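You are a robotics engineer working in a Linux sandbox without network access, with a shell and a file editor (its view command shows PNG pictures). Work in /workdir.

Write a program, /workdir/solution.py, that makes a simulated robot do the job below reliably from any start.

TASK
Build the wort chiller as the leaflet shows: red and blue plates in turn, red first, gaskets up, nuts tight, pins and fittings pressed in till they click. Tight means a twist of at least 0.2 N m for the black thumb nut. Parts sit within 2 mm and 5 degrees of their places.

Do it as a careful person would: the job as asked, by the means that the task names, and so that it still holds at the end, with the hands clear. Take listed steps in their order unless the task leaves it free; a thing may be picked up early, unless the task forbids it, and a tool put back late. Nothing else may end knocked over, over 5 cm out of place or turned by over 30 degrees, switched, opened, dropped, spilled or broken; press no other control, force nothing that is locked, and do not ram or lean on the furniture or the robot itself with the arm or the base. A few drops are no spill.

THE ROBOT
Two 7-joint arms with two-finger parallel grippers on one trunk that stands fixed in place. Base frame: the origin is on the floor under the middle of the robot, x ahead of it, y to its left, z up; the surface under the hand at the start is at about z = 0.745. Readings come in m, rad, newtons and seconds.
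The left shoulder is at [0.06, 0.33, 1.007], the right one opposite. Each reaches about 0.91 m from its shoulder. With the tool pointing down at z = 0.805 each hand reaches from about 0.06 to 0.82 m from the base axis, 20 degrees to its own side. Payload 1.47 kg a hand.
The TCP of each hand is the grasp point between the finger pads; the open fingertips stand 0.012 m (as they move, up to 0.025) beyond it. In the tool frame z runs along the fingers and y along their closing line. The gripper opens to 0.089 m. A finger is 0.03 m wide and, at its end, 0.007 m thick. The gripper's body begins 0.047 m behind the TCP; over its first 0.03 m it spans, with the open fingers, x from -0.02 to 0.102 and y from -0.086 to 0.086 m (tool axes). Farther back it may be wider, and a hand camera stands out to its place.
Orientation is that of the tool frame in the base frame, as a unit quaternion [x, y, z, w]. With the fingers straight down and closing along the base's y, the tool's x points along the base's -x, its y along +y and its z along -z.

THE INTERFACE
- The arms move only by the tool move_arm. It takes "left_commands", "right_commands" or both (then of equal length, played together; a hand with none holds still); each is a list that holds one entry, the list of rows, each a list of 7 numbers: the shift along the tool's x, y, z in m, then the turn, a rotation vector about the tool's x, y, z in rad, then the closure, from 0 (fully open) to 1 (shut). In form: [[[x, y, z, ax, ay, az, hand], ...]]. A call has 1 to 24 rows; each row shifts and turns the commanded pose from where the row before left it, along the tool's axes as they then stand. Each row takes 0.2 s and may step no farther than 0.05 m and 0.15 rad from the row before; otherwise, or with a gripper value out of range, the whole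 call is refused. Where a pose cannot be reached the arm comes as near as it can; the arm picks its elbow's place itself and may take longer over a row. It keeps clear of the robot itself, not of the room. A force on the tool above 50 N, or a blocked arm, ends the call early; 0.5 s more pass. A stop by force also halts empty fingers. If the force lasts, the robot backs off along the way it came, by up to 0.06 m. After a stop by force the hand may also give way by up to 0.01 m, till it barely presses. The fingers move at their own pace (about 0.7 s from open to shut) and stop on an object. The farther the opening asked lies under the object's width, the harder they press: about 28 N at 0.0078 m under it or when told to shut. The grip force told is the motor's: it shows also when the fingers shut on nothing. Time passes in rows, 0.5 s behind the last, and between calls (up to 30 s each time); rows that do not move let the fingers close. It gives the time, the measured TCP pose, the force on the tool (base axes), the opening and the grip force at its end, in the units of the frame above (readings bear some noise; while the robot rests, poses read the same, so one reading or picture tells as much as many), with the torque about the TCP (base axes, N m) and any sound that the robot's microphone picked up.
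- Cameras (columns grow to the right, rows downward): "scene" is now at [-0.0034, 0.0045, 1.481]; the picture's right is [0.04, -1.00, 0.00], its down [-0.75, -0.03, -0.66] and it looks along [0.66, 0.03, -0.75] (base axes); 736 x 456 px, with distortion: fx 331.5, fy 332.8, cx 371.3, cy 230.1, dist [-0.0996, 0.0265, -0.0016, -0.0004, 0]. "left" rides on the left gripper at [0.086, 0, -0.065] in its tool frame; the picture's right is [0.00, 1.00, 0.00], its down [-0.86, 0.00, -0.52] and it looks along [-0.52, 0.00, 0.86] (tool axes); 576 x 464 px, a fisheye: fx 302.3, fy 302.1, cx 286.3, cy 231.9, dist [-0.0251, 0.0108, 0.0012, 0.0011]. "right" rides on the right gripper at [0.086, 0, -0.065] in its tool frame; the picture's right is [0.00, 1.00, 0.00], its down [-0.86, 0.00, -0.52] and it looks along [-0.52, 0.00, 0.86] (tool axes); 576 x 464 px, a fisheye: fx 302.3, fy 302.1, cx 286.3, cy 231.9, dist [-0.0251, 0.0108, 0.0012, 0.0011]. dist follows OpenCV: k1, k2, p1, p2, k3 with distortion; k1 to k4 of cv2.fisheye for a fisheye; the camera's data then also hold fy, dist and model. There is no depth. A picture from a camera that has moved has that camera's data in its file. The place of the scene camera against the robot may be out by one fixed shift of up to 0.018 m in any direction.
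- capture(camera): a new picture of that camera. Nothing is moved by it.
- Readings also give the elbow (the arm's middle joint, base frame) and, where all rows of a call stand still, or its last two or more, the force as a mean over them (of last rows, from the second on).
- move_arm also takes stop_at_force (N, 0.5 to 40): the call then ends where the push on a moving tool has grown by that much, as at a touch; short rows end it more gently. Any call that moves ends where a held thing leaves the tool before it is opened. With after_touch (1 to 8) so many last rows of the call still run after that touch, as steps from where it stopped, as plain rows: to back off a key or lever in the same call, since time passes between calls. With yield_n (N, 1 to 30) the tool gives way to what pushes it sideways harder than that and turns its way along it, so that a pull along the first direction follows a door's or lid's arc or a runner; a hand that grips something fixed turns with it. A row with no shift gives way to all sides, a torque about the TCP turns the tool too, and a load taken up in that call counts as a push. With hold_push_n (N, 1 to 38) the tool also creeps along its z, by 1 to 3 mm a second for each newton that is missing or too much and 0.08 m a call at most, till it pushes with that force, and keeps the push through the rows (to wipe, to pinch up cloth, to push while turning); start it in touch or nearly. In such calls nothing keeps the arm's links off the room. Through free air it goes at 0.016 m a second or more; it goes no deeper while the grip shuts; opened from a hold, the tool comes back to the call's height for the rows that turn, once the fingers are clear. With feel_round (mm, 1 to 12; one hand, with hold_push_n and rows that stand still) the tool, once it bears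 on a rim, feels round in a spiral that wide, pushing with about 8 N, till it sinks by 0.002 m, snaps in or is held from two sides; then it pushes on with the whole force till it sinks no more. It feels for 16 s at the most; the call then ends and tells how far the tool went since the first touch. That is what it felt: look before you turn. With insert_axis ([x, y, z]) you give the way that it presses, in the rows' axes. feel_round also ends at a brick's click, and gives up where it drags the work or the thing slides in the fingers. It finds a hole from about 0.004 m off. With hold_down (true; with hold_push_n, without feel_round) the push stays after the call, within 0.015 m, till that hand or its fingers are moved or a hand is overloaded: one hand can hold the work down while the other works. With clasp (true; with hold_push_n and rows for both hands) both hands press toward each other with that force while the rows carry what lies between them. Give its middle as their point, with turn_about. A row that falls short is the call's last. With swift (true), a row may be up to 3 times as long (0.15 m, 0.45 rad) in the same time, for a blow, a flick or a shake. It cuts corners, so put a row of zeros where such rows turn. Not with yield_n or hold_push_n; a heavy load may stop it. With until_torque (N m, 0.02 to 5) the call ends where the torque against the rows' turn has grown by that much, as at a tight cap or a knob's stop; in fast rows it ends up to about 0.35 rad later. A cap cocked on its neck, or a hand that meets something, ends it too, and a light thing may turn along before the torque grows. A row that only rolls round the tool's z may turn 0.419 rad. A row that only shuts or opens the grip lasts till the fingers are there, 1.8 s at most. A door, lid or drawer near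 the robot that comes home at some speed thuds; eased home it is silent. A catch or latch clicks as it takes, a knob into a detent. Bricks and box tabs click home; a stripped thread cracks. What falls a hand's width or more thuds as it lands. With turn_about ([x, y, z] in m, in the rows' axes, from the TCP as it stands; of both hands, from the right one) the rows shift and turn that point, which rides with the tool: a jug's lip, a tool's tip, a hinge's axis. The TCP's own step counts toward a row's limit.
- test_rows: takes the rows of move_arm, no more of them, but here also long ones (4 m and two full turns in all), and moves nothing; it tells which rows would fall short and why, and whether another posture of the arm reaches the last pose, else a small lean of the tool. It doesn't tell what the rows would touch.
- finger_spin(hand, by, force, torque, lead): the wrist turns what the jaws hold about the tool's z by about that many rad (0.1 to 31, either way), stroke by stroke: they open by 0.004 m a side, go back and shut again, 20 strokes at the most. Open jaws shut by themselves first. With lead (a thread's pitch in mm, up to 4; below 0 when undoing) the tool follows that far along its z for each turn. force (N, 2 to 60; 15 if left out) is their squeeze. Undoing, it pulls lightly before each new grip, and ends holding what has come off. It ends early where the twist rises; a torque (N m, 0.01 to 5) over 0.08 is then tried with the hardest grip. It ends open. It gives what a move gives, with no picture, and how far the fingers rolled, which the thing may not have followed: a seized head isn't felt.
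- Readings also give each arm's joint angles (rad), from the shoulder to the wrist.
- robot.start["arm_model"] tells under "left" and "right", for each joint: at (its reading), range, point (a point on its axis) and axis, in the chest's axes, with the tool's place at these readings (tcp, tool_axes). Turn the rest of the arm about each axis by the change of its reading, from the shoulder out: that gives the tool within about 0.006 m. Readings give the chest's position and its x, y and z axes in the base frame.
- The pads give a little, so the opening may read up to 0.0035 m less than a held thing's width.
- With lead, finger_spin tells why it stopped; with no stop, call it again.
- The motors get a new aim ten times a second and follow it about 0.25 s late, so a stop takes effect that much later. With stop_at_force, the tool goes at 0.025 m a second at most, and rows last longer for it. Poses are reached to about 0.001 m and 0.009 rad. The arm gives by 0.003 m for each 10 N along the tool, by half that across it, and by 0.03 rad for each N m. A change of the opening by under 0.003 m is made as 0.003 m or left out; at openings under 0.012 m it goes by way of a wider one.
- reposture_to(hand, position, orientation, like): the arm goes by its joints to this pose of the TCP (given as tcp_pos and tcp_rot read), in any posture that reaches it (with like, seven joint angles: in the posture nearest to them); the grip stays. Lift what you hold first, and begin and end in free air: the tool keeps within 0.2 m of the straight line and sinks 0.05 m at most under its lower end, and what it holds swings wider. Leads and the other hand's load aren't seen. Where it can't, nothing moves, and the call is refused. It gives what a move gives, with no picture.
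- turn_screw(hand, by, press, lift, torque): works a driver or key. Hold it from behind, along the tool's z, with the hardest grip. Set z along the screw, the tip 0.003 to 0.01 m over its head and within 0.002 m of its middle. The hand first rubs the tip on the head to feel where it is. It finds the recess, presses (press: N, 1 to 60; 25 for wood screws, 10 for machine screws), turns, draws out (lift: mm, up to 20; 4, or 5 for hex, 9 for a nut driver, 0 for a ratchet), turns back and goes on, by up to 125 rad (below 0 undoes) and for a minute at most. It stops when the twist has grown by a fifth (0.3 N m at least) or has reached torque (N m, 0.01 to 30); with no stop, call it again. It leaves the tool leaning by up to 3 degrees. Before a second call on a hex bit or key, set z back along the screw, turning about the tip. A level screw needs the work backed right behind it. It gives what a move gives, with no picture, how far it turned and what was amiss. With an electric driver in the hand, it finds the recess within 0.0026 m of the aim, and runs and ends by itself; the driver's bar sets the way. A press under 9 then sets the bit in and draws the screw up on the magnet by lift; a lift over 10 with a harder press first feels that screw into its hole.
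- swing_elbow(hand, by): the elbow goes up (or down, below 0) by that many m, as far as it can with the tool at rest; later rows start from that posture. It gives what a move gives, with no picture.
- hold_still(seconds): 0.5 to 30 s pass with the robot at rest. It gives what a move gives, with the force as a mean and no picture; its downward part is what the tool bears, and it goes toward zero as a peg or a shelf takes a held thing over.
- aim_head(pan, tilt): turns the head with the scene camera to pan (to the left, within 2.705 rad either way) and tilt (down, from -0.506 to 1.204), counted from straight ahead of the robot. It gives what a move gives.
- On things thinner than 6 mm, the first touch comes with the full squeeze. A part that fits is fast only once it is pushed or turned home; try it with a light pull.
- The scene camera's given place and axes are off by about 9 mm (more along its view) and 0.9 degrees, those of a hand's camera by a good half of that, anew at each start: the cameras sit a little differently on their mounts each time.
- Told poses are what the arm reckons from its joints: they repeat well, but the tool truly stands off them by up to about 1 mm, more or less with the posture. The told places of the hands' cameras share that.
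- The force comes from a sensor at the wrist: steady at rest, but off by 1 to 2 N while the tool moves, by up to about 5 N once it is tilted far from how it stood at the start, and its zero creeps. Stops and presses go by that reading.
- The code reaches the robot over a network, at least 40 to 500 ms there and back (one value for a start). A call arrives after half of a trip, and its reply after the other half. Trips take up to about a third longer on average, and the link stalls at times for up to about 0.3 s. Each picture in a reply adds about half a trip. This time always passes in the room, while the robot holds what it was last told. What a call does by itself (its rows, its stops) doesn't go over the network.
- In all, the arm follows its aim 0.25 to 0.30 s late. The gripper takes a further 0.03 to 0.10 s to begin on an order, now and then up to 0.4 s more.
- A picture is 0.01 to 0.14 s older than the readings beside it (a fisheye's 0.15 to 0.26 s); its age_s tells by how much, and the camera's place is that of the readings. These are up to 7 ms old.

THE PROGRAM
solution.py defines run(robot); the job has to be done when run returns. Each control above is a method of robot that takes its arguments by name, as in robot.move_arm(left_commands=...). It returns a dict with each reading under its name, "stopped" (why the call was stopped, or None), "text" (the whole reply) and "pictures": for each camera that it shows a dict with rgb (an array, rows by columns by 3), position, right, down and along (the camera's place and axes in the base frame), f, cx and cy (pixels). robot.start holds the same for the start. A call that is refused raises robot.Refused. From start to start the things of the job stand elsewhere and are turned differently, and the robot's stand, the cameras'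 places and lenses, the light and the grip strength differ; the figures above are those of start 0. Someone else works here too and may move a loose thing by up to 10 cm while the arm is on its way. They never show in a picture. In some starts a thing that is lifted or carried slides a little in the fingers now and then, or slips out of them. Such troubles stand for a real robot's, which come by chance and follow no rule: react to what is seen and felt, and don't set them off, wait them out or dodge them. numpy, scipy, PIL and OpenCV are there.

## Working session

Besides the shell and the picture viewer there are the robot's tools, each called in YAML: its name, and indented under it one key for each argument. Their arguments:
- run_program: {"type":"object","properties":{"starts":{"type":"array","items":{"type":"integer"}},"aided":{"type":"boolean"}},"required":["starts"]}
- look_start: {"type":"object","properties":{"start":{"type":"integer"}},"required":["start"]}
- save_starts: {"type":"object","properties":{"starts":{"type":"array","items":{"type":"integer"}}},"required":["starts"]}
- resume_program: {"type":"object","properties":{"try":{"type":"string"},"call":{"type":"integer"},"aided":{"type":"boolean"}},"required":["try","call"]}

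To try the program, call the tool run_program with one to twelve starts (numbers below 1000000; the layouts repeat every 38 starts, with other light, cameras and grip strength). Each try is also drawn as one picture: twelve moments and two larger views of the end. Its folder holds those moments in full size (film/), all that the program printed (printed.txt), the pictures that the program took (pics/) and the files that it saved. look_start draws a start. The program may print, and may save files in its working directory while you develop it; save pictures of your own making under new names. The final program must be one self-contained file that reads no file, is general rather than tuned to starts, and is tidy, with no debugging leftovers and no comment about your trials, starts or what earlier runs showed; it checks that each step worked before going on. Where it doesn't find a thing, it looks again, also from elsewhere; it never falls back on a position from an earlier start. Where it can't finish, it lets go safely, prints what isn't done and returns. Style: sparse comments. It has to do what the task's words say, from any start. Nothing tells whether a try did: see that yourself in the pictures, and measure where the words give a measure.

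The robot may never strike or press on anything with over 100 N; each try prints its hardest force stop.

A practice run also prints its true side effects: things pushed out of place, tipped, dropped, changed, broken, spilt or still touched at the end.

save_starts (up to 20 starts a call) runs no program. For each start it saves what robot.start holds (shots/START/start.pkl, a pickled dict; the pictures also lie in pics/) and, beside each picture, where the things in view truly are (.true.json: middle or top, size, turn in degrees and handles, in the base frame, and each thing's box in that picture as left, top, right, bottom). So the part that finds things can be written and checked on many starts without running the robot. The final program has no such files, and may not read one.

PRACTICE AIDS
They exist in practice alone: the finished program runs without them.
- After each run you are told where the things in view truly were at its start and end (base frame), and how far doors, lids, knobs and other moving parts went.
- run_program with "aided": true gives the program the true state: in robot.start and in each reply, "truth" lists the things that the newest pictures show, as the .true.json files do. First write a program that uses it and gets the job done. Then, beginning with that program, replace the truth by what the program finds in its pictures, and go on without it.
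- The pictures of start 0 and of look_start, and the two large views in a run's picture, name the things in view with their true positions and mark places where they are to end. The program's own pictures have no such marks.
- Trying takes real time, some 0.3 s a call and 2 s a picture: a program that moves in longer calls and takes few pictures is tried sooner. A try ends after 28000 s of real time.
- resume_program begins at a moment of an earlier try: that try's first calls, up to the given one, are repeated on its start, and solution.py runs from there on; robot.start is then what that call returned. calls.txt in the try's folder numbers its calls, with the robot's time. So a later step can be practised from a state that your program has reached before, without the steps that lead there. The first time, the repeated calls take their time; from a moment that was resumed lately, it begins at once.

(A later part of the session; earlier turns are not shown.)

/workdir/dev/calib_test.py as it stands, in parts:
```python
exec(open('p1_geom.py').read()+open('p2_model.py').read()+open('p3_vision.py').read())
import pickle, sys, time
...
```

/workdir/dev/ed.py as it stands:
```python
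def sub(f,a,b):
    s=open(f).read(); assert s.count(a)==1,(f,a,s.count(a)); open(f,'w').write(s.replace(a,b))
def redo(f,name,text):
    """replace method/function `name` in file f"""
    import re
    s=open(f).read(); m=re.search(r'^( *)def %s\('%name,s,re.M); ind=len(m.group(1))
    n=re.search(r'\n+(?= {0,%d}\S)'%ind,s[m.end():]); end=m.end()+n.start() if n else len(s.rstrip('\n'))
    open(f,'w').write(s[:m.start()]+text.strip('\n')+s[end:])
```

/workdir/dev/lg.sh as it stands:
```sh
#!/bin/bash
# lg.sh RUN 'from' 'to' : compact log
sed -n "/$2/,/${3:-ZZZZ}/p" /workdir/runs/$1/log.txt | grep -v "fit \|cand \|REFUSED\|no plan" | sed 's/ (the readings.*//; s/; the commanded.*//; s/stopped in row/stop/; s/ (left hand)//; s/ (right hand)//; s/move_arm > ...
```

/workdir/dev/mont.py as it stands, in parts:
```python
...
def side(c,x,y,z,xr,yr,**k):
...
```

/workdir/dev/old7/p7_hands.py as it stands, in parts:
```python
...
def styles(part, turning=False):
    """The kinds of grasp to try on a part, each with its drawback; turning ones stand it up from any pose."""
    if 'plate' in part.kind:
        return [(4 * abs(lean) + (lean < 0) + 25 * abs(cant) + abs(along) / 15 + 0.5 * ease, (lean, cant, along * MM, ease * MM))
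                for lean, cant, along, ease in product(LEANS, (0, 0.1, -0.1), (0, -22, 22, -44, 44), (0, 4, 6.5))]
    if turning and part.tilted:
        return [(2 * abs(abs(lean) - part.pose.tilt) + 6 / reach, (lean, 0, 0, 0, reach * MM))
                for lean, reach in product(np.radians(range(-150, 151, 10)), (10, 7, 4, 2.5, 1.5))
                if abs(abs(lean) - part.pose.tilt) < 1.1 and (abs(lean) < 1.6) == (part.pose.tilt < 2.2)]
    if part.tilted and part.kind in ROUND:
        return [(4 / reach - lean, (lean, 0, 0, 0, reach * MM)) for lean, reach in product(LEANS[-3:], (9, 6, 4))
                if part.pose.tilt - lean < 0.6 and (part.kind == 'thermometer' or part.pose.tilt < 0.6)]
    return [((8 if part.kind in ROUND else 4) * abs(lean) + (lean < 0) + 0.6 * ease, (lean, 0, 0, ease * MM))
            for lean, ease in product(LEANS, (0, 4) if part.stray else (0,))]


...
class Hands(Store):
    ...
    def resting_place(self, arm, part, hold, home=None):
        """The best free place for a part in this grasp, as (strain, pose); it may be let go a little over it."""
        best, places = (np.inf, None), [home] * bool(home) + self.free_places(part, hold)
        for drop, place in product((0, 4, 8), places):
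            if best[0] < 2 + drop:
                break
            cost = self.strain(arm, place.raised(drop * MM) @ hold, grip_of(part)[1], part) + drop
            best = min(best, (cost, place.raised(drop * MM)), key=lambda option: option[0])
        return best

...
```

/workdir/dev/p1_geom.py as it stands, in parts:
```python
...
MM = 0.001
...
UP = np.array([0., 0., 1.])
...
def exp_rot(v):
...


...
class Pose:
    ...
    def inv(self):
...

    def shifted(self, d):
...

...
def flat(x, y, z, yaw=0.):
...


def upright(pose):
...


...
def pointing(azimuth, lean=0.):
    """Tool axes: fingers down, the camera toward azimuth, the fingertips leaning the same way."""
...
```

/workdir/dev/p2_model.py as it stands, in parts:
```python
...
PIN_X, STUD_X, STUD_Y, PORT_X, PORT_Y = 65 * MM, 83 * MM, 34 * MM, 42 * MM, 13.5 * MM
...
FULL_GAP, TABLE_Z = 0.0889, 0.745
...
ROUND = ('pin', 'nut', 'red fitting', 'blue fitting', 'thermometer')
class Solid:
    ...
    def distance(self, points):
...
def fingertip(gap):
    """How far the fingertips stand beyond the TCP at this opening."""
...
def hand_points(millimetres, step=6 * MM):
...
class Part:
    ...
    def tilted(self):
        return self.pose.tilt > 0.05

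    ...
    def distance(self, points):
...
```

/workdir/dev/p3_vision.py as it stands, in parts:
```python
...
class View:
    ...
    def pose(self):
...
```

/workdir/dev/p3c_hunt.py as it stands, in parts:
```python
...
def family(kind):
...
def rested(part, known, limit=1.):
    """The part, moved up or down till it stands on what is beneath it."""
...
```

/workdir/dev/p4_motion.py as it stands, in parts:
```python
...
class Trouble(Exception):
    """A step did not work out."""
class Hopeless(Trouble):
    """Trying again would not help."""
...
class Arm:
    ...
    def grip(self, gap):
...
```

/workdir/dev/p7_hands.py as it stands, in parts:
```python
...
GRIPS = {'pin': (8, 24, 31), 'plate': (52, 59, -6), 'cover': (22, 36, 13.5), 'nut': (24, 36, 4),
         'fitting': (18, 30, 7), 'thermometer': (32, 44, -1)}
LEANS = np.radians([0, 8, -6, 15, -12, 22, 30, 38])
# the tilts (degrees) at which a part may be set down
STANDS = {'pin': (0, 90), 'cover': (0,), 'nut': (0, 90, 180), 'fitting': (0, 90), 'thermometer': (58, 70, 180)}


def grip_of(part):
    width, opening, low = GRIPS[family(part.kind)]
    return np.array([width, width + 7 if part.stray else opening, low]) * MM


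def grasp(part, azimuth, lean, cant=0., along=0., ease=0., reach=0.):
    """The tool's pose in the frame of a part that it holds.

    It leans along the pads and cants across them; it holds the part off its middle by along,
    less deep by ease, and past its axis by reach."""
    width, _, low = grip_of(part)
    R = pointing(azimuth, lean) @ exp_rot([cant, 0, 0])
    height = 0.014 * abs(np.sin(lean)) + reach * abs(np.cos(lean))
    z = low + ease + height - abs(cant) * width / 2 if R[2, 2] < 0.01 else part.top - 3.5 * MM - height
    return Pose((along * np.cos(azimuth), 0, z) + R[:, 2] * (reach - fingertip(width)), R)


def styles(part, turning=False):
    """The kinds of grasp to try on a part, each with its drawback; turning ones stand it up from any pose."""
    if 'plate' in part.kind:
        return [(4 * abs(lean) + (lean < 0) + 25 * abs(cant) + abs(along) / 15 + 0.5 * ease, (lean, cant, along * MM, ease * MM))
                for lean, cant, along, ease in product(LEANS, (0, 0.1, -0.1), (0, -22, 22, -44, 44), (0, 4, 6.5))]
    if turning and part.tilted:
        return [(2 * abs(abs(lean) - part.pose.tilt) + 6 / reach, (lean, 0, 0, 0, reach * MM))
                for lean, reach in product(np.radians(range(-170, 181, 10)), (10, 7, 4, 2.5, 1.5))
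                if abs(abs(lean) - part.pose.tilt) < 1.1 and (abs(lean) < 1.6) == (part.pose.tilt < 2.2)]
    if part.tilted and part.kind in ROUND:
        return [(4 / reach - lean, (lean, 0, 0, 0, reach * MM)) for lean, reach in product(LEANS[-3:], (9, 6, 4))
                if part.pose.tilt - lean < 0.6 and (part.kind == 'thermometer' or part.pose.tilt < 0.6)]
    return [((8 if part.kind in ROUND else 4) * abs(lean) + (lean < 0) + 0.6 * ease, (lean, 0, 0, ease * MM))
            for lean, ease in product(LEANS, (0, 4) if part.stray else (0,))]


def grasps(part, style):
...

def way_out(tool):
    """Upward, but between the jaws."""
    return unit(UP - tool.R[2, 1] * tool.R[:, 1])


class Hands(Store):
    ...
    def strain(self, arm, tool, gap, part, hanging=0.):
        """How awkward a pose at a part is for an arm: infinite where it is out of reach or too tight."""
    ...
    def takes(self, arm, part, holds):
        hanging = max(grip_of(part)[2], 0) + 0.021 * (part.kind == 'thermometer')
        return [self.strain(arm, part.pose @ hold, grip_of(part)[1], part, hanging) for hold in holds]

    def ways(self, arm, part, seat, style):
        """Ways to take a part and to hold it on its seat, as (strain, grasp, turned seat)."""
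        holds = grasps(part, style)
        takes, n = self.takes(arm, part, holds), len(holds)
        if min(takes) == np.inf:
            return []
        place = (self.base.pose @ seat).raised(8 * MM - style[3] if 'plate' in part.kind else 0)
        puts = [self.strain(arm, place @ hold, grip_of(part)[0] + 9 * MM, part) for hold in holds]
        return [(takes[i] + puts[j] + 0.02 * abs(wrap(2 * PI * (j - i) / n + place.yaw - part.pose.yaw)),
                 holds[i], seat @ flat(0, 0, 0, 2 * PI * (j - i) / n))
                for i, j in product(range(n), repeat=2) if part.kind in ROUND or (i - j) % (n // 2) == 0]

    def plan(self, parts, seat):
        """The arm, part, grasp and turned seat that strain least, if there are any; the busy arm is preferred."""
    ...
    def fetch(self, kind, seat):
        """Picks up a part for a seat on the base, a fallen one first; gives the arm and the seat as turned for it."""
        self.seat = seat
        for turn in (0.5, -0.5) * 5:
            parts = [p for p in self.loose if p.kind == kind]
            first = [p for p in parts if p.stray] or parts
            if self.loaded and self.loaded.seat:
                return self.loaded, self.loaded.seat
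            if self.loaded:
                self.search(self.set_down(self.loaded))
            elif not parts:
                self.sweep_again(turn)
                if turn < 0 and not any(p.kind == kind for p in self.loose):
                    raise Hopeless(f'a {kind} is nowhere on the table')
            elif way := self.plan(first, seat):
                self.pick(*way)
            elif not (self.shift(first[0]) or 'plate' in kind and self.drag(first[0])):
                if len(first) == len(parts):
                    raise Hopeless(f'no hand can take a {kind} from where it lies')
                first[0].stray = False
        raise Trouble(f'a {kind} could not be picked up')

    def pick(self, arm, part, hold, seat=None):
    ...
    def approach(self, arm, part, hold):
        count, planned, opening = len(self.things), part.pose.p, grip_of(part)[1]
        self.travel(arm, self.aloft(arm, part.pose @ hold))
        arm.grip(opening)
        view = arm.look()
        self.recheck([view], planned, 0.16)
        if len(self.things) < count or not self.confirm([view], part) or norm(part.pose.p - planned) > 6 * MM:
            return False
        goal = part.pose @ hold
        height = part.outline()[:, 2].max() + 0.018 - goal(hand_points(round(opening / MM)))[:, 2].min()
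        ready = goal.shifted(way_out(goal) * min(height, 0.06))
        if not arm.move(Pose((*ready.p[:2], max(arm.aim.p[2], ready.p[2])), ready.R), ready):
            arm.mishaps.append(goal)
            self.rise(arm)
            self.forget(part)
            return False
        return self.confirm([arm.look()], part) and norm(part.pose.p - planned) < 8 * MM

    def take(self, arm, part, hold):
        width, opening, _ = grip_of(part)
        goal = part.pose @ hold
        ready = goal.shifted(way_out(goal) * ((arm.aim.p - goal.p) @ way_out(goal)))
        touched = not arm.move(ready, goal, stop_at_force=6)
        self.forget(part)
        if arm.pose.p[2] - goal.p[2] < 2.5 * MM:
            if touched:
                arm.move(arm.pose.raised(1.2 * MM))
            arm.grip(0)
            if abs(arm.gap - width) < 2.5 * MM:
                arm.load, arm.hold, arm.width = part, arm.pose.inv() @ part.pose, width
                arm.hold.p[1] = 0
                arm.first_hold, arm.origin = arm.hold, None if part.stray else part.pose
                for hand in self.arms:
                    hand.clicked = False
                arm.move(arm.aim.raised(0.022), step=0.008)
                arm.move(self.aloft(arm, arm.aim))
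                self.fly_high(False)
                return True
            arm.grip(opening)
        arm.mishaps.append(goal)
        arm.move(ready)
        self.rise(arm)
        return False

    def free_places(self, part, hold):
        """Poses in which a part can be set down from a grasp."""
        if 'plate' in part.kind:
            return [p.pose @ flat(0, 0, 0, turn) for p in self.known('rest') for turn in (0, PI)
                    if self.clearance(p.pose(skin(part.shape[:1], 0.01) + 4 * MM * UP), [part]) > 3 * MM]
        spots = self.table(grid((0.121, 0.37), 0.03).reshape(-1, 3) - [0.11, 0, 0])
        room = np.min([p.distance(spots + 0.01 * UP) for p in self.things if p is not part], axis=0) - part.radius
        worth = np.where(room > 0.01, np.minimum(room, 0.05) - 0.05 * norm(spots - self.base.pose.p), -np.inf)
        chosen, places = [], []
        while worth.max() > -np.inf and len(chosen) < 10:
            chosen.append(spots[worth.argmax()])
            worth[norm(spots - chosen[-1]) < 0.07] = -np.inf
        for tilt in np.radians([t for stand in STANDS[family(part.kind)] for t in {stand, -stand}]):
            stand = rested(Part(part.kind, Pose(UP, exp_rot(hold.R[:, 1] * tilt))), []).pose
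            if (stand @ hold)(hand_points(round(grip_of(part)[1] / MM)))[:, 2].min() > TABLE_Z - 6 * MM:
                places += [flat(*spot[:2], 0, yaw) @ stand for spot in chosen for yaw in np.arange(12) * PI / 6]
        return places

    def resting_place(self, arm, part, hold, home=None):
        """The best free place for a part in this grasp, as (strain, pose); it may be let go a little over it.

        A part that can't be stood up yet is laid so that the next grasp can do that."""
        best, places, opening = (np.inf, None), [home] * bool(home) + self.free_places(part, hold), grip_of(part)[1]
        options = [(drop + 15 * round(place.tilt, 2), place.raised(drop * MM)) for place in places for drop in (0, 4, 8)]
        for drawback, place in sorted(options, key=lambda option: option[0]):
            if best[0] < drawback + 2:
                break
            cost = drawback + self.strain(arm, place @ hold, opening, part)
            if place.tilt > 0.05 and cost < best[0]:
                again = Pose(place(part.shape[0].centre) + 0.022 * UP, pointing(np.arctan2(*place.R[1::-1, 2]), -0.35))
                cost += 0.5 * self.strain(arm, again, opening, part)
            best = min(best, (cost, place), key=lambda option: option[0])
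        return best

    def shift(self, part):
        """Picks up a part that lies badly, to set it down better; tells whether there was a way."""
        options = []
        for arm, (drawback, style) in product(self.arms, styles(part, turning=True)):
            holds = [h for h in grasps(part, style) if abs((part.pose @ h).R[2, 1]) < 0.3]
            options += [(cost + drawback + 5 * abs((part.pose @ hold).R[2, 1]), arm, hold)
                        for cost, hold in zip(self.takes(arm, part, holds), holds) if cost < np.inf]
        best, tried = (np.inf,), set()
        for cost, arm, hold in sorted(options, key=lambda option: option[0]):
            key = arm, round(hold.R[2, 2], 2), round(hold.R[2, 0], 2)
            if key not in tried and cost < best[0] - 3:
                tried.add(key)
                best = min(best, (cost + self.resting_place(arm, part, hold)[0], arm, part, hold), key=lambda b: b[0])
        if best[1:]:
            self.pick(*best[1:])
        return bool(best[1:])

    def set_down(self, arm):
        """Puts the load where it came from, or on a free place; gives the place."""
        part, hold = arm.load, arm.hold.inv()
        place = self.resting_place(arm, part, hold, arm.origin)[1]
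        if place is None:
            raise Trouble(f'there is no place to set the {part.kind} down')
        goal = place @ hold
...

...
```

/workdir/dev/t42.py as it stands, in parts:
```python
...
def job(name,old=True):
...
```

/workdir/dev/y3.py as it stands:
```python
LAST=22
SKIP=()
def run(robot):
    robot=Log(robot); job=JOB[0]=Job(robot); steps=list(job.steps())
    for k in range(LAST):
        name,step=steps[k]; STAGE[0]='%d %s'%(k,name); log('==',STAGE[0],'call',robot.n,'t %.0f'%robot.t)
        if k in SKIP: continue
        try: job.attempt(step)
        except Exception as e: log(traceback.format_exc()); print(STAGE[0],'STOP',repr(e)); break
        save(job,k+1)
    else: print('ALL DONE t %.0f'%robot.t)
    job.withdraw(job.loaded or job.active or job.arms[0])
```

```bash
cd /workdir/dev; ./lg.sh 023_start30 '== 11' | head -60; echo; ./lg.sh 023_start32 '== 2' | head -30; grep -h "enter\|DROP\|drag\|shift\|SHIFT\|TROUBLE" /workdir/runs/023_start{27,30,34}/log.txt | cut -c1-110
```

```text
== 11 the cover call 458 t 619
 pick right cover [ 0.774 -0.2391 0.7451] lean 8 cant 0 p[ 0. 3. 40.] seat
 take True gap 22.0 F[-0.2 0.6 -4.1]
 load: slide [-0. 0.2 -0. ] tilt 0.2
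 DROP cover f 2.00 call 473
 #474 heard: thud
 TROUBLE Lost('the cover slipped out of the hand') at [0.6295 0.0004 0.8966] call 474
 search [0.633 0.001 0.86 ] ['cover'] shot 89 call 477
 sweep_again 0 ['cover'] shot 92 call 489
 search [ 0.85 -0.183 0.827] ['cover'] shot 102 call 529
 search [ 0.921 -0.109 0.777] ['cover'] shot 105 call 541
 search [0.941 0.195 0.771] ['cover'] shot 108 call 552
 sweep_again 0.5 ['cover'] shot 111 call 563
 search [ 0.933 -0.122 0.77 ] ['cover'] shot 120 call 597
 sweep_again -0.5 ['cover'] shot 123 call 609
 search [0.943 0.194 0.771] ['cover'] shot 132 call 643
 search [0.898 0.152 0.787] ['cover'] shot 135 call 654
 search [ 0.687 -0.063 0.774] ['cover'] shot 138 call 665
Traceback (most recent call last):
 File "solution.py", line 1981, in run
 try: job.attempt(step)
 ~~~~~~~~~~~^^^^^^
 File "solution.py", line 1806, in attempt
 return step()
 File "solution.py", line 1650, in stack
 arm, seat = self.fetch(kind, seat)
 ~~~~~~~~~~^^^^^^^^^^^^
 File "solution.py", line 1908, in f
 return old(s,*a,**k)
 File "solution.py", line 1346, in fetch
 raise Hopeless(f'a {kind} is nowhere on the table')
<run_path>.Hopeless: a cover is nowhere on the table


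== 2 a guide pin call 67 t 126
 pick left pin [0.6586 0.3099 0.7517] lean 0 cant 0 p[ 0. 0. 56.] seat
 take True gap 8.0 F[ 0. -0.4 0.2]
 #81 heard: thud
 DROP pin f 0.57 call 81
 TROUBLE Lost('the pin slipped out of the hand') at [0.6478 0.1031 0.9116] call 82
 search [0.648 0.103 0.884] ['pin'] shot 18 call 85
 enter pin [0.664 0.1006 0.7502] yaw 0 tilt 89 stray
 shift pin False
Traceback (most recent call last):
 File "solution.py", line 1981, in run
 try: job.attempt(step)
 ~~~~~~~~~~~^^^^^^
 File "solution.py", line 1806, in attempt
 return step()
 File "solution.py", line 1698, in press_in
 arm, seat = self.fetch(kind, seat)
 ~~~~~~~~~~^^^^^^^^^^^^
 File "solution.py", line 1908, in f
 return old(s,*a,**k)
 File "solution.py", line 1351, in fetch
 raise Hopeless(f'no hand can take a {kind} from where it lies')
<run_path>.Hopeless: no hand can take a pin from where it lies

   DROP pin f 0.00 call 79
   TROUBLE Lost('the pin slipped out of the hand') at [0.639  0.2352 0.9131] call 80
   enter pin [0.6417 0.2369 0.7501] yaw -81 tilt 0 stray
   DROP blue plate f 2.00 call 167
   TROUBLE Lost('the blue plate slipped out of the hand') at [0.655  0.0458 0.872 ] call 168
   enter blue plate [0.657  0.0422 0.7983] yaw 97 tilt 20 stray
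   DROP red plate f 0.00 call 276
   TROUBLE Lost('the red plate slipped out of the hand') at [ 0.6282 -0.3568  0.8775] call 277
   enter red plate [ 0.629  -0.3564  0.7606] yaw 175 tilt 0 stray
   DROP red plate f 0.29 call 358
   TROUBLE Lost('the red plate slipped out of the hand') at [ 0.6692 -0.185   0.8823] call 359
   enter red plate [ 0.6692 -0.1843  0.76  ] yaw 153 tilt 0 stray
   DROP blue plate f 1.00 call 415
   TROUBLE Lost('the blue plate slipped out of the hand') at [0.6536 0.0437 0.8822] call 416
   enter blue plate [0.656  0.0416 0.808 ] yaw -80 tilt 6 stray
   enter cover [ 0.8033 -0.2117  0.745 ] yaw -94 tilt 0 stray
   DROP cover f 0.51 call 489
   TROUBLE Lost('the cover slipped out of the hand') at [ 0.7096 -0.08    0.8997] call 490
   enter cover [ 0.7634 -0.0844  0.7576] yaw 64 tilt 15 stray
   DROP pin f 0.76 call 50
   TROUBLE Lost('the pin slipped out of the hand') at [0.6712 0.1316 0.913 ] call 51
   enter pin [0.671  0.1326 0.7448] yaw 0 tilt 0 stray
   DROP blue plate f 1.00 call 165
   TROUBLE Lost('the blue plate slipped out of the hand') at [0.6747 0.0331 0.8796] call 166
   enter blue plate [0.6781 0.0256 0.7976] yaw 99 tilt 19 stray
   DROP red plate f 2.00 call 224
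   TROUBLE Lost('the red plate slipped out of the hand') at [ 0.6812 -0.0182  0.8722] call 225
   enter red plate [ 0.6805 -0.0178  0.8014] yaw 96 tilt 18 stray
   DROP blue plate f 0.00 call 334
   TROUBLE Lost('the blue plate slipped out of the hand') at [ 0.5992 -0.4391  0.8776] call 335
   enter blue plate [ 0.5994 -0.4389  0.761 ] yaw 1 tilt 0 stray
   DROP blue plate f 0.68 call 416
   TROUBLE Lost('the blue plate slipped out of the hand') at [ 0.67   -0.0697  0.8834] call 417
   enter blue plate [ 0.6811 -0.089   0.7917] yaw -102 tilt 38 stray
   DROP cover f 2.00 call 473
   TROUBLE Lost('the cover slipped out of the hand') at [0.6295 0.0004 0.8966] call 474
   DROP pin f 2.00 call 86
   DROP blue plate f 0.31 call 191
   TROUBLE Lost('the blue plate slipped out of the hand') at [0.765  0.3163 0.8783] call 192
   enter blue plate [0.768  0.3149 0.7594] yaw 151 tilt 0 stray
   DROP red plate f 1.00 call 247
   TROUBLE Lost('the red plate slipped out of the hand') at [ 0.6806 -0.0146  0.8793] call 248
   enter red plate [ 0.681  -0.01    0.8031] yaw -95 tilt 13 stray
   DROP blue plate f 0.00 call 303
   TROUBLE Lost('the blue plate slipped out of the hand') at [ 0.6336 -0.1975  0.8794] call 304
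   enter blue plate [ 0.6371 -0.1974  0.7597] yaw -178 tilt 0 stray
   DROP blue plate f 2.00 call 388
   TROUBLE Lost('the blue plate slipped out of the hand') at [ 0.6815 -0.0147  0.8752] call 389
   enter blue plate [ 0.681  -0.0116  0.8083] yaw 86 tilt 6 stray
   DROP cover f 0.00 call 442
   TROUBLE Lost('the cover slipped out of the hand') at [ 0.7893 -0.2692  0.8956] call 443
   enter cover [ 0.793  -0.2695  0.745 ] yaw 94 tilt 0 stray
```

View /workdir/runs/023_start30/film.png

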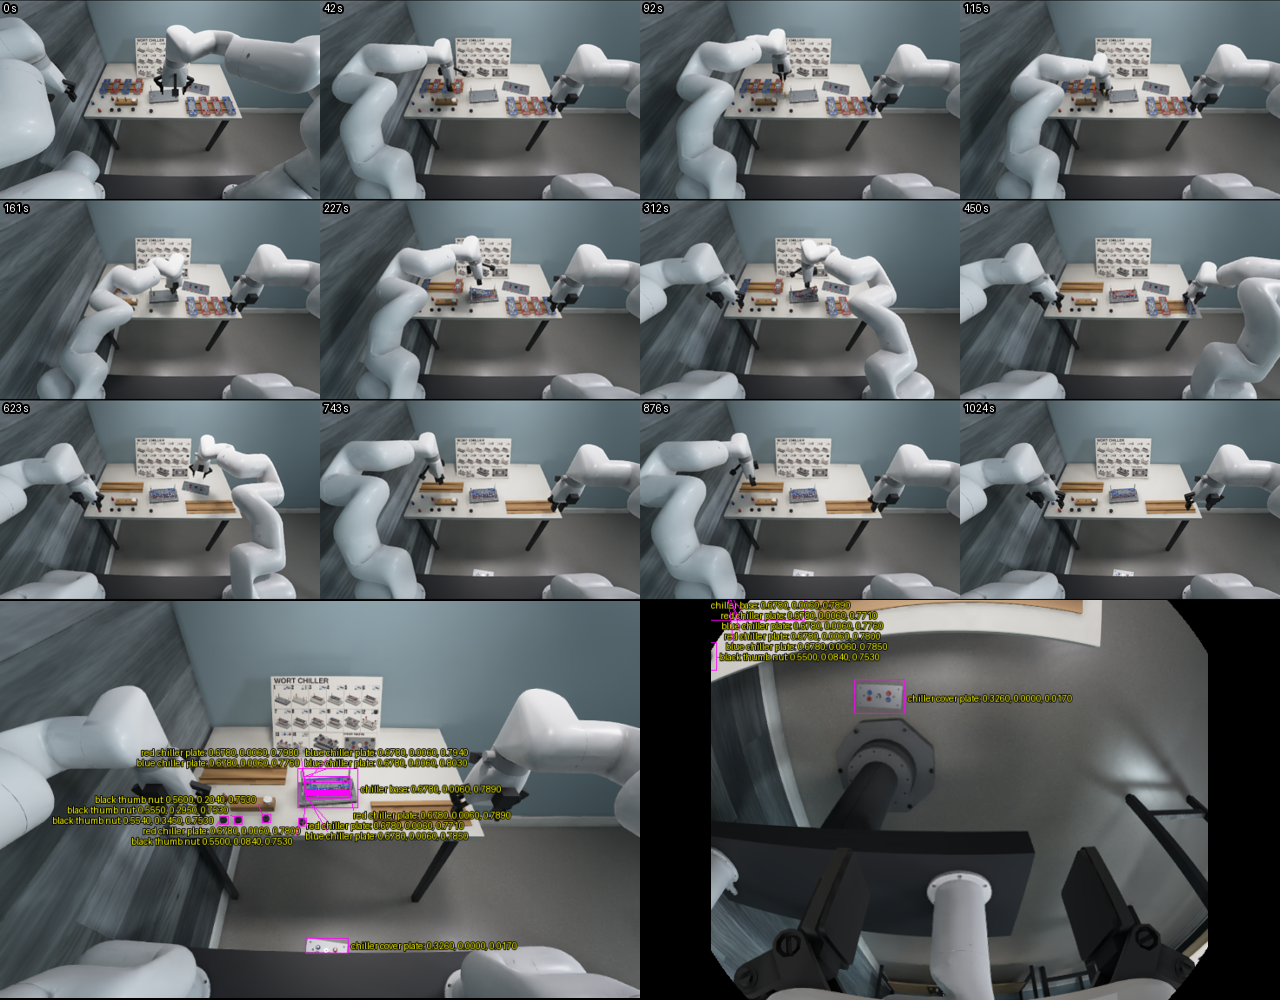

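```bash
cd /workdir/dev; cat > /tmp/e.py <<'E'
from ed import *
f='p7_hands.py'
sub(f,"""# the tilts (degrees) at which a part may be set down
STANDS = {'pin': (0, 90), 'cover': (0,), 'nut': (0, 90, 180), 'fitting': (0, 90), 'thermometer': (58, 70, 180)}""",
"""# the tilts (degrees) at which a part may be set down, if not just upright
STANDS = {'nut': (0, 90, -90), 'thermometer': (58, -58, 70, -70)}


class Grasp(Pose):
    \"\"\"The tool's pose in the frame of a part, with the part's width there and the opening on the way.\"\"\"

    def __init__(self, pose, width, opening=None):
        super().__init__(pose.p, pose.R)
        self.width, self.opening = width, opening or width + 7 * MM""")
redo(f,'grip_of','''
def grip_of(part):
    return np.array(GRIPS[family(part.kind)]) * MM
''')
sub(f,'''    """The tool's pose in the frame of a part that it holds.

    It leans along the pads and cants across them; it holds the part off its middle by along,
    less deep by ease, and past its axis by reach."""
    width, _, low = grip_of(part)''','''    """The tool leans along the pads and cants across them; it holds the part off its middle by along,
    less deep by ease, and past its axis by reach."""
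    width, opening, low = grip_of(part)''')
sub(f,"    return Pose((along * np.cos(azimuth), 0, z) + R[:, 2] * (reach - fingertip(width)), R)",
"""    tip = np.array([along * np.cos(azimuth), 0, z]) + R[:, 2] * reach
    return Grasp(Pose(tip - R[:, 2] * fingertip(width), R), width, None if part.stray else opening)""")
sub(f,"range(-170, 181, 10)","range(-150, 151, 10)")
sub(f,"def way_out(tool):",'''def clutches(part):
    """Grasps from above, also by one end or end to end, that only get a small part out of a corner."""
    points = np.mgrid[-16:17, -16:17, -22:57].reshape(3, -1).T * MM
    points = part.pose(points[part.distance(part.pose(points)) < 0.4 * MM])
    steep, foot = abs(part.pose.R[2, 2]), np.r_[points[:, :2].mean(0), points[:, 2].min() + 2.5 * MM]
    for turn, lean in product(range(0, 360, 15 if steep > 0.99 else 180 if steep > 0.2 else 90), np.radians([0, 15, -12, 30])):
        azimuth = np.arctan2(*part.pose.R[1::-1, 2]) + np.radians(turn)
        R, ahead = pointing(azimuth, lean), pointing(azimuth)[:, 0]
        for slide in np.arange(-36, 37, 4) * MM:
            tip = foot + slide * ahead + UP * 0.016 * abs(np.sin(lean))
            x, y, z = ((points - tip) @ R).T
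            near, firm = y[(np.abs(x) < 0.019) & (z < 0.004)], y[(np.abs(x) < 0.011) & (z < -MM)]
            if len(firm) > 30 and np.ptp(near) - np.ptp(firm) < 1.2 * MM:
                width = np.ptp(near)
                tool = Pose(tip + R[:, 1] * (near.min() + width / 2) - R[:, 2] * fingertip(width), R)
                yield 5 + 4 * abs(lean) + abs(slide) / 0.008 + 2 * (width > 0.05), Grasp(part.pose.inv() @ tool, width)


def way_out(tool):''')
sub(f,"part.pose @ hold, grip_of(part)[1], part, hanging)","part.pose @ hold, hold.opening, part, hanging)")
sub(f,"place @ hold, grip_of(part)[0] + 9 * MM, part)","place @ hold, hold.width + 9 * MM, part)")
sub(f,"count, planned, opening = len(self.things), part.pose.p, grip_of(part)[1]","count, planned, opening = len(self.things), part.pose.p, hold.opening")
sub(f,"""        width, opening, _ = grip_of(part)
        goal = part.pose @ hold
        ready = goal.shifted(way_out(goal) * ((arm""","""        goal = part.pose @ hold
        ready = goal.shifted(way_out(goal) * ((arm""")
sub(f,"""abs(arm.gap - width) < 2.5 * MM:
                arm.load, arm.hold, arm.width = part, arm.pose.inv() @ part.pose, width
                arm.hold.p[1] = 0""","""abs(arm.gap - hold.width) < 2.5 * MM:
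                arm.load, arm.hold, arm.width = part, arm.pose.inv() @ part.pose, hold.width
                arm.hold.p[1] = hold.inv().p[1]""")
sub(f,"""            arm.grip(opening)
        arm.mishaps""","""            arm.grip(hold.opening)
        arm.mishaps""")
sub(f,"""        for tilt in np.radians([t for stand in STANDS[family(part.kind)] for t in {stand, -stand}]):
            stand = rested(Part(part.kind, Pose(UP, exp_rot(hold.R[:, 1] * tilt))), []).pose
            if (stand @ hold)(hand_points(round(grip_of(part)[1] / MM)))[:, 2].min() > TABLE_Z - 6 * MM:""",
"""        turns = [exp_rot(hold.R[:, 1] * tilt) for tilt in np.radians(STANDS.get(part.kind, [0]))]
        for R in turns + [part.pose.R] * (part.tilted and part.kind in ROUND):
            stand = rested(Part(part.kind, Pose(UP, R)), []).pose
            if (stand @ hold)(hand_points(round(hold.opening / MM)))[:, 2].min() > TABLE_Z - 6 * MM:""")
sub(f,"best, places, opening = (np.inf, None), [home] * bool(home) + self.free_places(part, hold), grip_of(part)[1]","best, places = (np.inf, None), [home] * bool(home) + self.free_places(part, hold)")
sub(f,"self.strain(arm, place @ hold, opening, part)\n            if place.tilt","self.strain(arm, place @ hold, hold.opening, part)\n            if place.tilt")
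sub(f,"self.strain(arm, again, opening, part)","self.strain(arm, again, grip_of(part)[1], part)")
redo(f,'shift','''
    def shift(self, part):
        """Picks up a part that lies badly, to set it down better; tells whether there was a way."""
        holds = [(drawback + 5 * abs((part.pose @ hold).R[2, 1]), hold) for drawback, style in styles(part, turning=True)
                 for hold in grasps(part, style) if abs((part.pose @ hold).R[2, 1]) < 0.3]
        holds += clutches(part) if part.kind in ROUND else []
        options = [(drawback + self.takes(arm, part, [hold])[0], arm, hold) for arm in self.arms for drawback, hold in holds]
        best, tried = (np.inf,), set()
        for cost, arm, hold in sorted(options, key=lambda option: option[0]):
            key = arm, round(hold.R[2, 2], 1), round(hold.R[2, 0], 1)
            if key not in tried and cost < best[0] - 3:
                tried.add(key)
                best = min(best, (cost + self.resting_place(arm, part, hold)[0], arm, part, hold), key=lambda b: b[0])
        if best[1:]:
            self.pick(*best[1:])
        return bool(best[1:])
''')
sub(f,"part, hold = arm.load, arm.hold.inv()","part, hold = arm.load, Grasp(arm.hold.inv(), arm.width)")
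sub('p2_model.py',"return self.pose.tilt > 0.05","return bool(self.pose.tilt > 0.05)")
E
PYTHONPATH=. python /tmp/e.py; cat > t43.py <<'E'
from t42 import *
from multiprocessing import Pool
SEATS={'pin':flat(PIN_X,0,.012),'nut':flat(STUD_X,STUD_Y,.073),'fitting':flat(PORT_X,PORT_Y,.068),'thermometer':flat(0,0,.096),'cover':flat(0,0,.06)}
def chain(J,p):
    t0=time.time(); out=[]
    for k in range(4):
        seat=SEATS[family(p.kind)]; held=[]; J.pick=lambda *a: held.append(a)
        way=J.plan([p],seat)
        if way: out.append('direct'); break
        if not J.shift(p): out.append('STUCK'); break
        arm,_,h=held[0]; T=p.pose@h; c,pl=J.resting_place(arm,p,h)
        out.append('%s w%.0f lean%.0f->%.0f tilt%.0f c%.0f+%.0f'%(arm.side[0],h.width*1e3,np.degrees(np.arcsin(T.R[2,0])),np.degrees(np.arcsin((pl@h).R[2,0])),np.degrees(pl.tilt),J.takes(arm,p,[h])[0],c))
        p.pose=rested(Part(p.kind,pl),[]).pose; J.active=arm
        if not p.tilted: p.pose=upright(p.pose)
    return ' | '.join(out)+' %.0fs'%(time.time()-t0)
def work(name):
    J,p=job(name)
    if p.kind not in ROUND or (not p.tilted and name!='197/7'): return ''
    return '%s %s t%.0f: '%(name,p.kind,np.degrees(p.pose.tilt))+chain(J,p)+'\n'
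if __name__=='__main__':
    cv2.setNumThreads(1); print(''.join(Pool(2).map(work,list(F),1)))
E
time python t43.py
```

```text
190/1 thermometer t180: l w32 lean30->30 tilt180 c2+52 | l w32 lean30->30 tilt180 c2+52 | l w32 lean30->30 tilt180 c2+52 | l w32 lean30->30 tilt180 c2+52 97s
190/4 nut t48: r w24 lean2->50 tilt0 c0+2 | direct 7s
190/7 blue fitting t90: l w18 lean0->0 tilt90 c2+26 | l w18 lean-20->70 tilt0 c2+1 | direct 11s
197/5 nut t89: l w24 lean-19->70 tilt0 c2+5 | direct 4s
197/7 red fitting t0: STUCK 5s
204/4 nut t180: l w24 lean-60->30 tilt90 c2+33 | l w24 lean-10->80 tilt0 c1+2 | direct 26s
204/7 red fitting t92: l w18 lean-22->70 tilt0 c2+1 | direct 3s
204/9 blue fitting t90: l w8 lean-12->78 tilt0 c2+0 | direct 4s
218/1 thermometer t57: STUCK 4s
218/3 nut t49: l w24 lean1->50 tilt0 c0+2 | direct 5s
218/7 blue fitting t90: STUCK 3s
225/2 nut t180: STUCK 10s
225/4 nut t180: l w24 lean60->-30 tilt90 c2+33 | r w24 lean-10->80 tilt0 c1+2 | direct 25s
225/5 red fitting t92: l w8 lean-12->80 tilt0 c2+2 | direct 6s
225/6 blue fitting t91: l w18 lean0->-0 tilt91 c2+27 | l w18 lean-21->70 tilt0 c2+1 | direct 8s
232/3 nut t50: l w24 lean9->-40 tilt0 c2+2 | direct 4s
232/5 red fitting t89: l w18 lean-1->-1 tilt89 c1+25 | l w18 lean-19->70 tilt0 c2+3 | direct 6s
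239/7 red fitting t90: STUCK 3s

real	1m57.882s
user	3m50.907s
sys	0m0.272s
```

```bash
cd /workdir/dev; grep -n "class Grasp" p7_hands.py; cat > /tmp/e.py <<'E'
from ed import *
f='p7_hands.py'
sub(f,"[:, 2].min() > TABLE_Z - 6 * MM:","[:, 2].min() > TABLE_Z - 0.045:")
sub(f,"raise Trouble(f'a {kind} could not be picked up')","raise Hopeless(f'a {kind} could not be picked up')")
E
PYTHONPATH=. python /tmp/e.py; ./build.sh y0.py y2.py y3.py; python dry.py 37 | tail -3; (timeout 3000 python t43.py > /tmp/t43.txt 2>&1 &)
```

```text
11:class Grasp(Pose):
2008 /workdir/solution.py
ALL DONE t 0
moves 397 short [('SHORT', 'left', array([ 0.659, -0.043,  0.911])), ('SHORT', 'left', array([ 0.675, -0.021,  0.887])), ('SHORT', 'left', array([ 0.675, -0.021,  0.895])), ('SHORT', 'left', array([ 0.675, -0.021,  0.895]))] 11s
```

run_program:
  starts: [37,50,51,87]

```text
start 37: the program ran to its end; ended at 1591 s after 886 calls; force stops 3, the hardest at 50 N; side effects: none; picture: runs/024_start37/film.png
truly, at the start (base frame, m): chiller base middle [0.664, 0.022, 0.789], turned -94.0 degrees; red chiller plate middle [0.771, 0.217, 0.762], turned 4.0 degrees; blue chiller plate middle [0.629, -0.162, 0.762], turned 0.0 degrees; red chiller plate middle [0.759, 0.387, 0.762], turned 4.0 degrees; blue chiller plate middle [0.765, 0.302, 0.762], turned 4.0 degrees; red chiller plate middle [0.629, -0.332, 0.762], turned 0.0 degrees; blue chiller plate middle [0.629, -0.417, 0.762], turned 0.0 degrees; red chiller plate middle [0.629, -0.247, 0.762], turned 0.0 degrees; blue chiller plate middle [0.753, 0.472, 0.762], turned 4.0 degrees; chiller cover plate middle [0.796, -0.245, 0.762], turned -97.0 degrees; brass guide pin middle [0.634, 0.291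, 0.779], turned -97.0 degrees; brass guide pin middle [0.627, 0.236, 0.779], turned -97.0 degrees; black thumb nut middle [0.538, 0.329, 0.753], turned -95.0 degrees; black thumb nut middle [0.535, 0.27, 0.753], turned -95.0 degrees; black thumb nut middle [0.555, 0.224, 0.753], turned -103.0 degrees; black thumb nut middle [0.541, 0.139, 0.753], turned -76.0 degrees
truly, at the end (base frame, m): chiller base middle [0.663, 0.022, 0.789], turned -95.0 degrees; red chiller plate middle [0.663, 0.021, 0.78], turned -95.0 degrees; red chiller plate middle [0.663, 0.022, 0.771], turned 85.0 degrees; blue chiller plate middle [0.663, 0.022, 0.775], turned 85.0 degrees; chiller cover plate middle [0.662, 0.022, 0.821], turned -95.0 degrees; brass guide pin middle [0.657, -0.043, 0.785], turned -95.0 degrees; brass guide pin middle [0.668, 0.086, 0.786], turned -95.0 degrees; black thumb nut middle [0.704, 0.102, 0.82], turned 93.0 degrees; black thumb nut middle [0.636, 0.107, 0.82], turned 86.0 degrees; black thumb nut middle [0.622, -0.058, 0.82], turned -152.0 degrees; black thumb nut middle [0.69, -0.064, 0.821], turned -81.0 degrees; red chiller connector middle [0.652, 0.065, 0.829], turned -105.0 degrees; blue chiller connector middle [0.645, -0.019, 0.831], turned -106.0 degrees; blue chiller connector middle [0.679, 0.062, 0.829], turned -117.0 degrees; red chiller connector middle [0.672, -0.021, 0.829], turned -123.0 degrees; wort thermometer middle [0.662, 0.022, 0.833], turned -95.0 degrees
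5 plate 3 | the red plate slipped out of the hand
ALL DONE t 1583

start 50: the program ran to its end; ended at 1288 s after 836 calls; force stops 0; side effects: none; picture: runs/024_start50/film.png
truly, at the start (base frame, m): chiller base middle [0.61, 0.017, 0.789], turned -81.0 degrees; red chiller plate middle [0.769, 0.123, 0.762], turned 1.0 degrees; blue chiller plate middle [0.625, -0.176, 0.762], turned -1.0 degrees; red chiller plate middle [0.767, 0.293, 0.762], turned 1.0 degrees; blue chiller plate middle [0.768, 0.208, 0.762], turned 1.0 degrees; red chiller plate middle [0.622, -0.346, 0.762], turned -1.0 degrees; blue chiller plate middle [0.62, -0.431, 0.762], turned -1.0 degrees; red chiller plate middle [0.624, -0.261, 0.762], turned -1.0 degrees; blue chiller plate middle [0.766, 0.378, 0.762], turned 1.0 degrees; chiller cover plate middle [0.786, -0.28, 0.762], turned -94.0 degrees; brass guide pin middle [0.648, 0.296, 0.779], turned -90.0 degrees; brass guide pin middle [0.648, 0.241, 0.779], turned -90.0 degrees; black thumb nut middle [0.552, 0.322, 0.753], turned -82.0 degrees; black thumb nut middle [0.543, 0.27, 0.753], turned -106.0 degrees; black thumb nut middle [0.582, 0.207, 0.753], turned -91.0 degrees; black thumb nut middle [0.576, 0.154, 0.753], turned -99.0 degrees
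truly, at the end (base frame, m): chiller base middle [0.609, 0.016, 0.789], turned -82.0 degrees; red chiller plate middle [0.61, 0.016, 0.771], turned -82.0 degrees; blue chiller plate middle [0.61, 0.016, 0.775], turned -82.0 degrees; chiller cover plate middle [0.609, 0.017, 0.821], turned -82.0 degrees; brass guide pin middle [0.6, 0.081, 0.787], turned -97.0 degrees; brass guide pin middle [0.619, -0.048, 0.786], turned -97.0 degrees; black thumb nut middle [0.587, -0.071, 0.821], turned -97.0 degrees; black thumb nut middle [0.631, 0.103, 0.82], turned 84.0 degrees; black thumb nut middle [0.655, -0.061, 0.821], turned -87.0 degrees; black thumb nut middle [0.564, 0.094, 0.82], turned 94.0 degrees; red chiller connector middle [0.589, 0.057, 0.829], turned -80.0 degrees; blue chiller connector middle [0.616, 0.06, 0.829], turned -67.0 degrees; blue chiller connector middle [0.601, -0.026, 0.83], turned -154.0 degrees; red chiller connector middle [0.628, -0.023, 0.83], turned -101.0 degrees; wort thermometer middle [0.609, 0.017, 0.833], turned -97.0 degrees; plate rest middle [0.623, -0.303, 0.752], turned -91.0 degrees
ALL DONE t 1283

start 51: the program ran to its end; ended at 1190 s after 812 calls; force stops 0; side effects: none; picture: runs/024_start51/film.png
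truly, at the start (base frame, m): chiller base middle [0.61, 0.003, 0.789], turned -102.0 degrees; red chiller plate middle [0.756, 0.204, 0.762], turned -5.0 degrees; blue chiller plate middle [0.633, -0.177, 0.762], turned 3.0 degrees; red chiller plate middle [0.772, 0.373, 0.762], turned -5.0 degrees; blue chiller plate middle [0.764, 0.289, 0.762], turned -5.0 degrees; red chiller plate middle [0.643, -0.347, 0.762], turned 3.0 degrees; blue chiller plate middle [0.648, -0.432, 0.762], turned 3.0 degrees; red chiller plate middle [0.638, -0.262, 0.762], turned 3.0 degrees; blue chiller plate middle [0.779, 0.458, 0.762], turned -5.0 degrees; chiller cover plate middle [0.8, -0.196, 0.762], turned -86.0 degrees; brass guide pin middle [0.633, 0.308, 0.779], turned -95.0 degrees; brass guide pin middle [0.628, 0.254, 0.779], turned -95.0 degrees; black thumb nut middle [0.55, 0.339, 0.753], turned -65.0 degrees; black thumb nut middle [0.557, 0.287, 0.753], turned -93.0 degrees; black thumb nut middle [0.544, 0.212, 0.753], turned -85.0 degrees; black thumb nut middle [0.542, 0.155, 0.753], turned -90.0 degrees
truly, at the end (base frame, m): chiller base middle [0.609, 0.002, 0.789], turned -103.0 degrees; red chiller plate middle [0.609, 0.003, 0.771], turned 78.0 degrees; blue chiller plate middle [0.609, 0.002, 0.775], turned 78.0 degrees; chiller cover plate middle [0.61, 0.003, 0.821], turned -103.0 degrees; brass guide pin middle [0.595, -0.061, 0.785], turned -90.0 degrees; brass guide pin middle [0.623, 0.066, 0.786], turned -88.0 degrees; black thumb nut middle [0.558, -0.071, 0.821], turned -54.0 degrees; black thumb nut middle [0.661, 0.076, 0.82], turned 106.0 degrees; black thumb nut middle [0.624, -0.086, 0.821], turned -83.0 degrees; black thumb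 nut middle [0.594, 0.091, 0.82], turned 124.0 degrees; red chiller connector middle [0.613, -0.041, 0.829], turned -138.0 degrees; blue chiller connector middle [0.632, 0.041, 0.83], turned -59.0 degrees; blue chiller connector middle [0.587, -0.035, 0.83], turned -70.0 degrees; red chiller connector middle [0.606, 0.047, 0.829], turned -103.0 degrees; wort thermometer middle [0.61, 0.003, 0.833], turned -88.0 degrees; pin holder middle [0.628, 0.254, 0.757], turned -95.0 degrees
6 plate 4 | the blue plate slipped out of the hand
ALL DONE t 1185

start 87: the program ran to its end; ended at 829 s after 609 calls; force stops 0; side effects: none; picture: runs/024_start87/film.png
truly, at the start (base frame, m): chiller base middle [0.488, -0.484, 0.789], turned -98.0 degrees; red chiller plate middle [0.674, -0.394, 0.762], turned -45.0 degrees; blue chiller plate middle [0.336, -0.569, 0.762], turned -50.0 degrees; red chiller plate middle [0.795, -0.275, 0.762], turned -45.0 degrees; blue chiller plate middle [0.735, -0.335, 0.762], turned -45.0 degrees; red chiller plate middle [0.206, -0.678, 0.762], turned -50.0 degrees; blue chiller plate middle [0.141, -0.733, 0.762], turned -50.0 degrees; red chiller plate middle [0.271, -0.624, 0.762], turned -50.0 degrees; blue chiller plate middle [0.856, -0.215, 0.762], turned -45.0 degrees; chiller cover plate middle [0.366, -0.748, 0.762], turned -138.0 degrees; brass guide pin middle [0.639, -0.257, 0.779], turned -143.0 degrees; brass guide pin middle [0.595, -0.291, 0.779], turned -143.0 degrees; black thumb nut middle [0.62, -0.153, 0.753], turned -151.0 degrees; black thumb nut middle [0.666, -0.208, 0.753], turned -126.0 degrees; black thumb nut middle [0.551, -0.229, 0.753], turned -141.0 degrees; black thumb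 nut middle [0.507, -0.262, 0.753], turned -103.0 degrees
truly, at the end (base frame, m): chiller base middle [0.488, -0.484, 0.789], turned -98.0 degrees; red chiller plate middle [0.488, -0.484, 0.789], turned -98.0 degrees; blue chiller plate middle [0.488, -0.484, 0.776], turned -98.0 degrees; red chiller plate middle [0.487, -0.484, 0.798], turned -98.0 degrees; blue chiller plate middle [0.487, -0.483, 0.794], turned -98.0 degrees; red chiller plate middle [0.487, -0.483, 0.78], turned -98.0 degrees; blue chiller plate middle [0.487, -0.484, 0.785], turned -98.0 degrees; red chiller plate middle [0.488, -0.483, 0.771], turned -98.0 degrees; blue chiller plate middle [0.487, -0.484, 0.803], turned -98.0 degrees; chiller cover plate middle [0.33, -0.825, 0.762], turned 0.0 degrees; brass guide pin middle [0.479, -0.548, 0.786], turned -143.0 degrees; brass guide pin middle [0.496, -0.419, 0.786], turned -143.0 degrees; black thumb nut middle [0.62, -0.153, 0.753], turned -151.0 degrees; black thumb nut middle [0.666, -0.208, 0.753], turned -126.0 degrees; black thumb nut middle [0.551, -0.229, 0.753], turned -141.0 degrees; black thumb nut middle [0.507, -0.262, 0.753], turned -103.0 degrees
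11 the cover | the base is not where it was
11 the cover | the base is not where it was
11 the cover | the base is not where it was
11 the cover | the base is not where it was
11 the cover | the base is not where it was
11 the cover | the base is not where it was
11 the cover STOP Hopeless('the base is not where it was')
```

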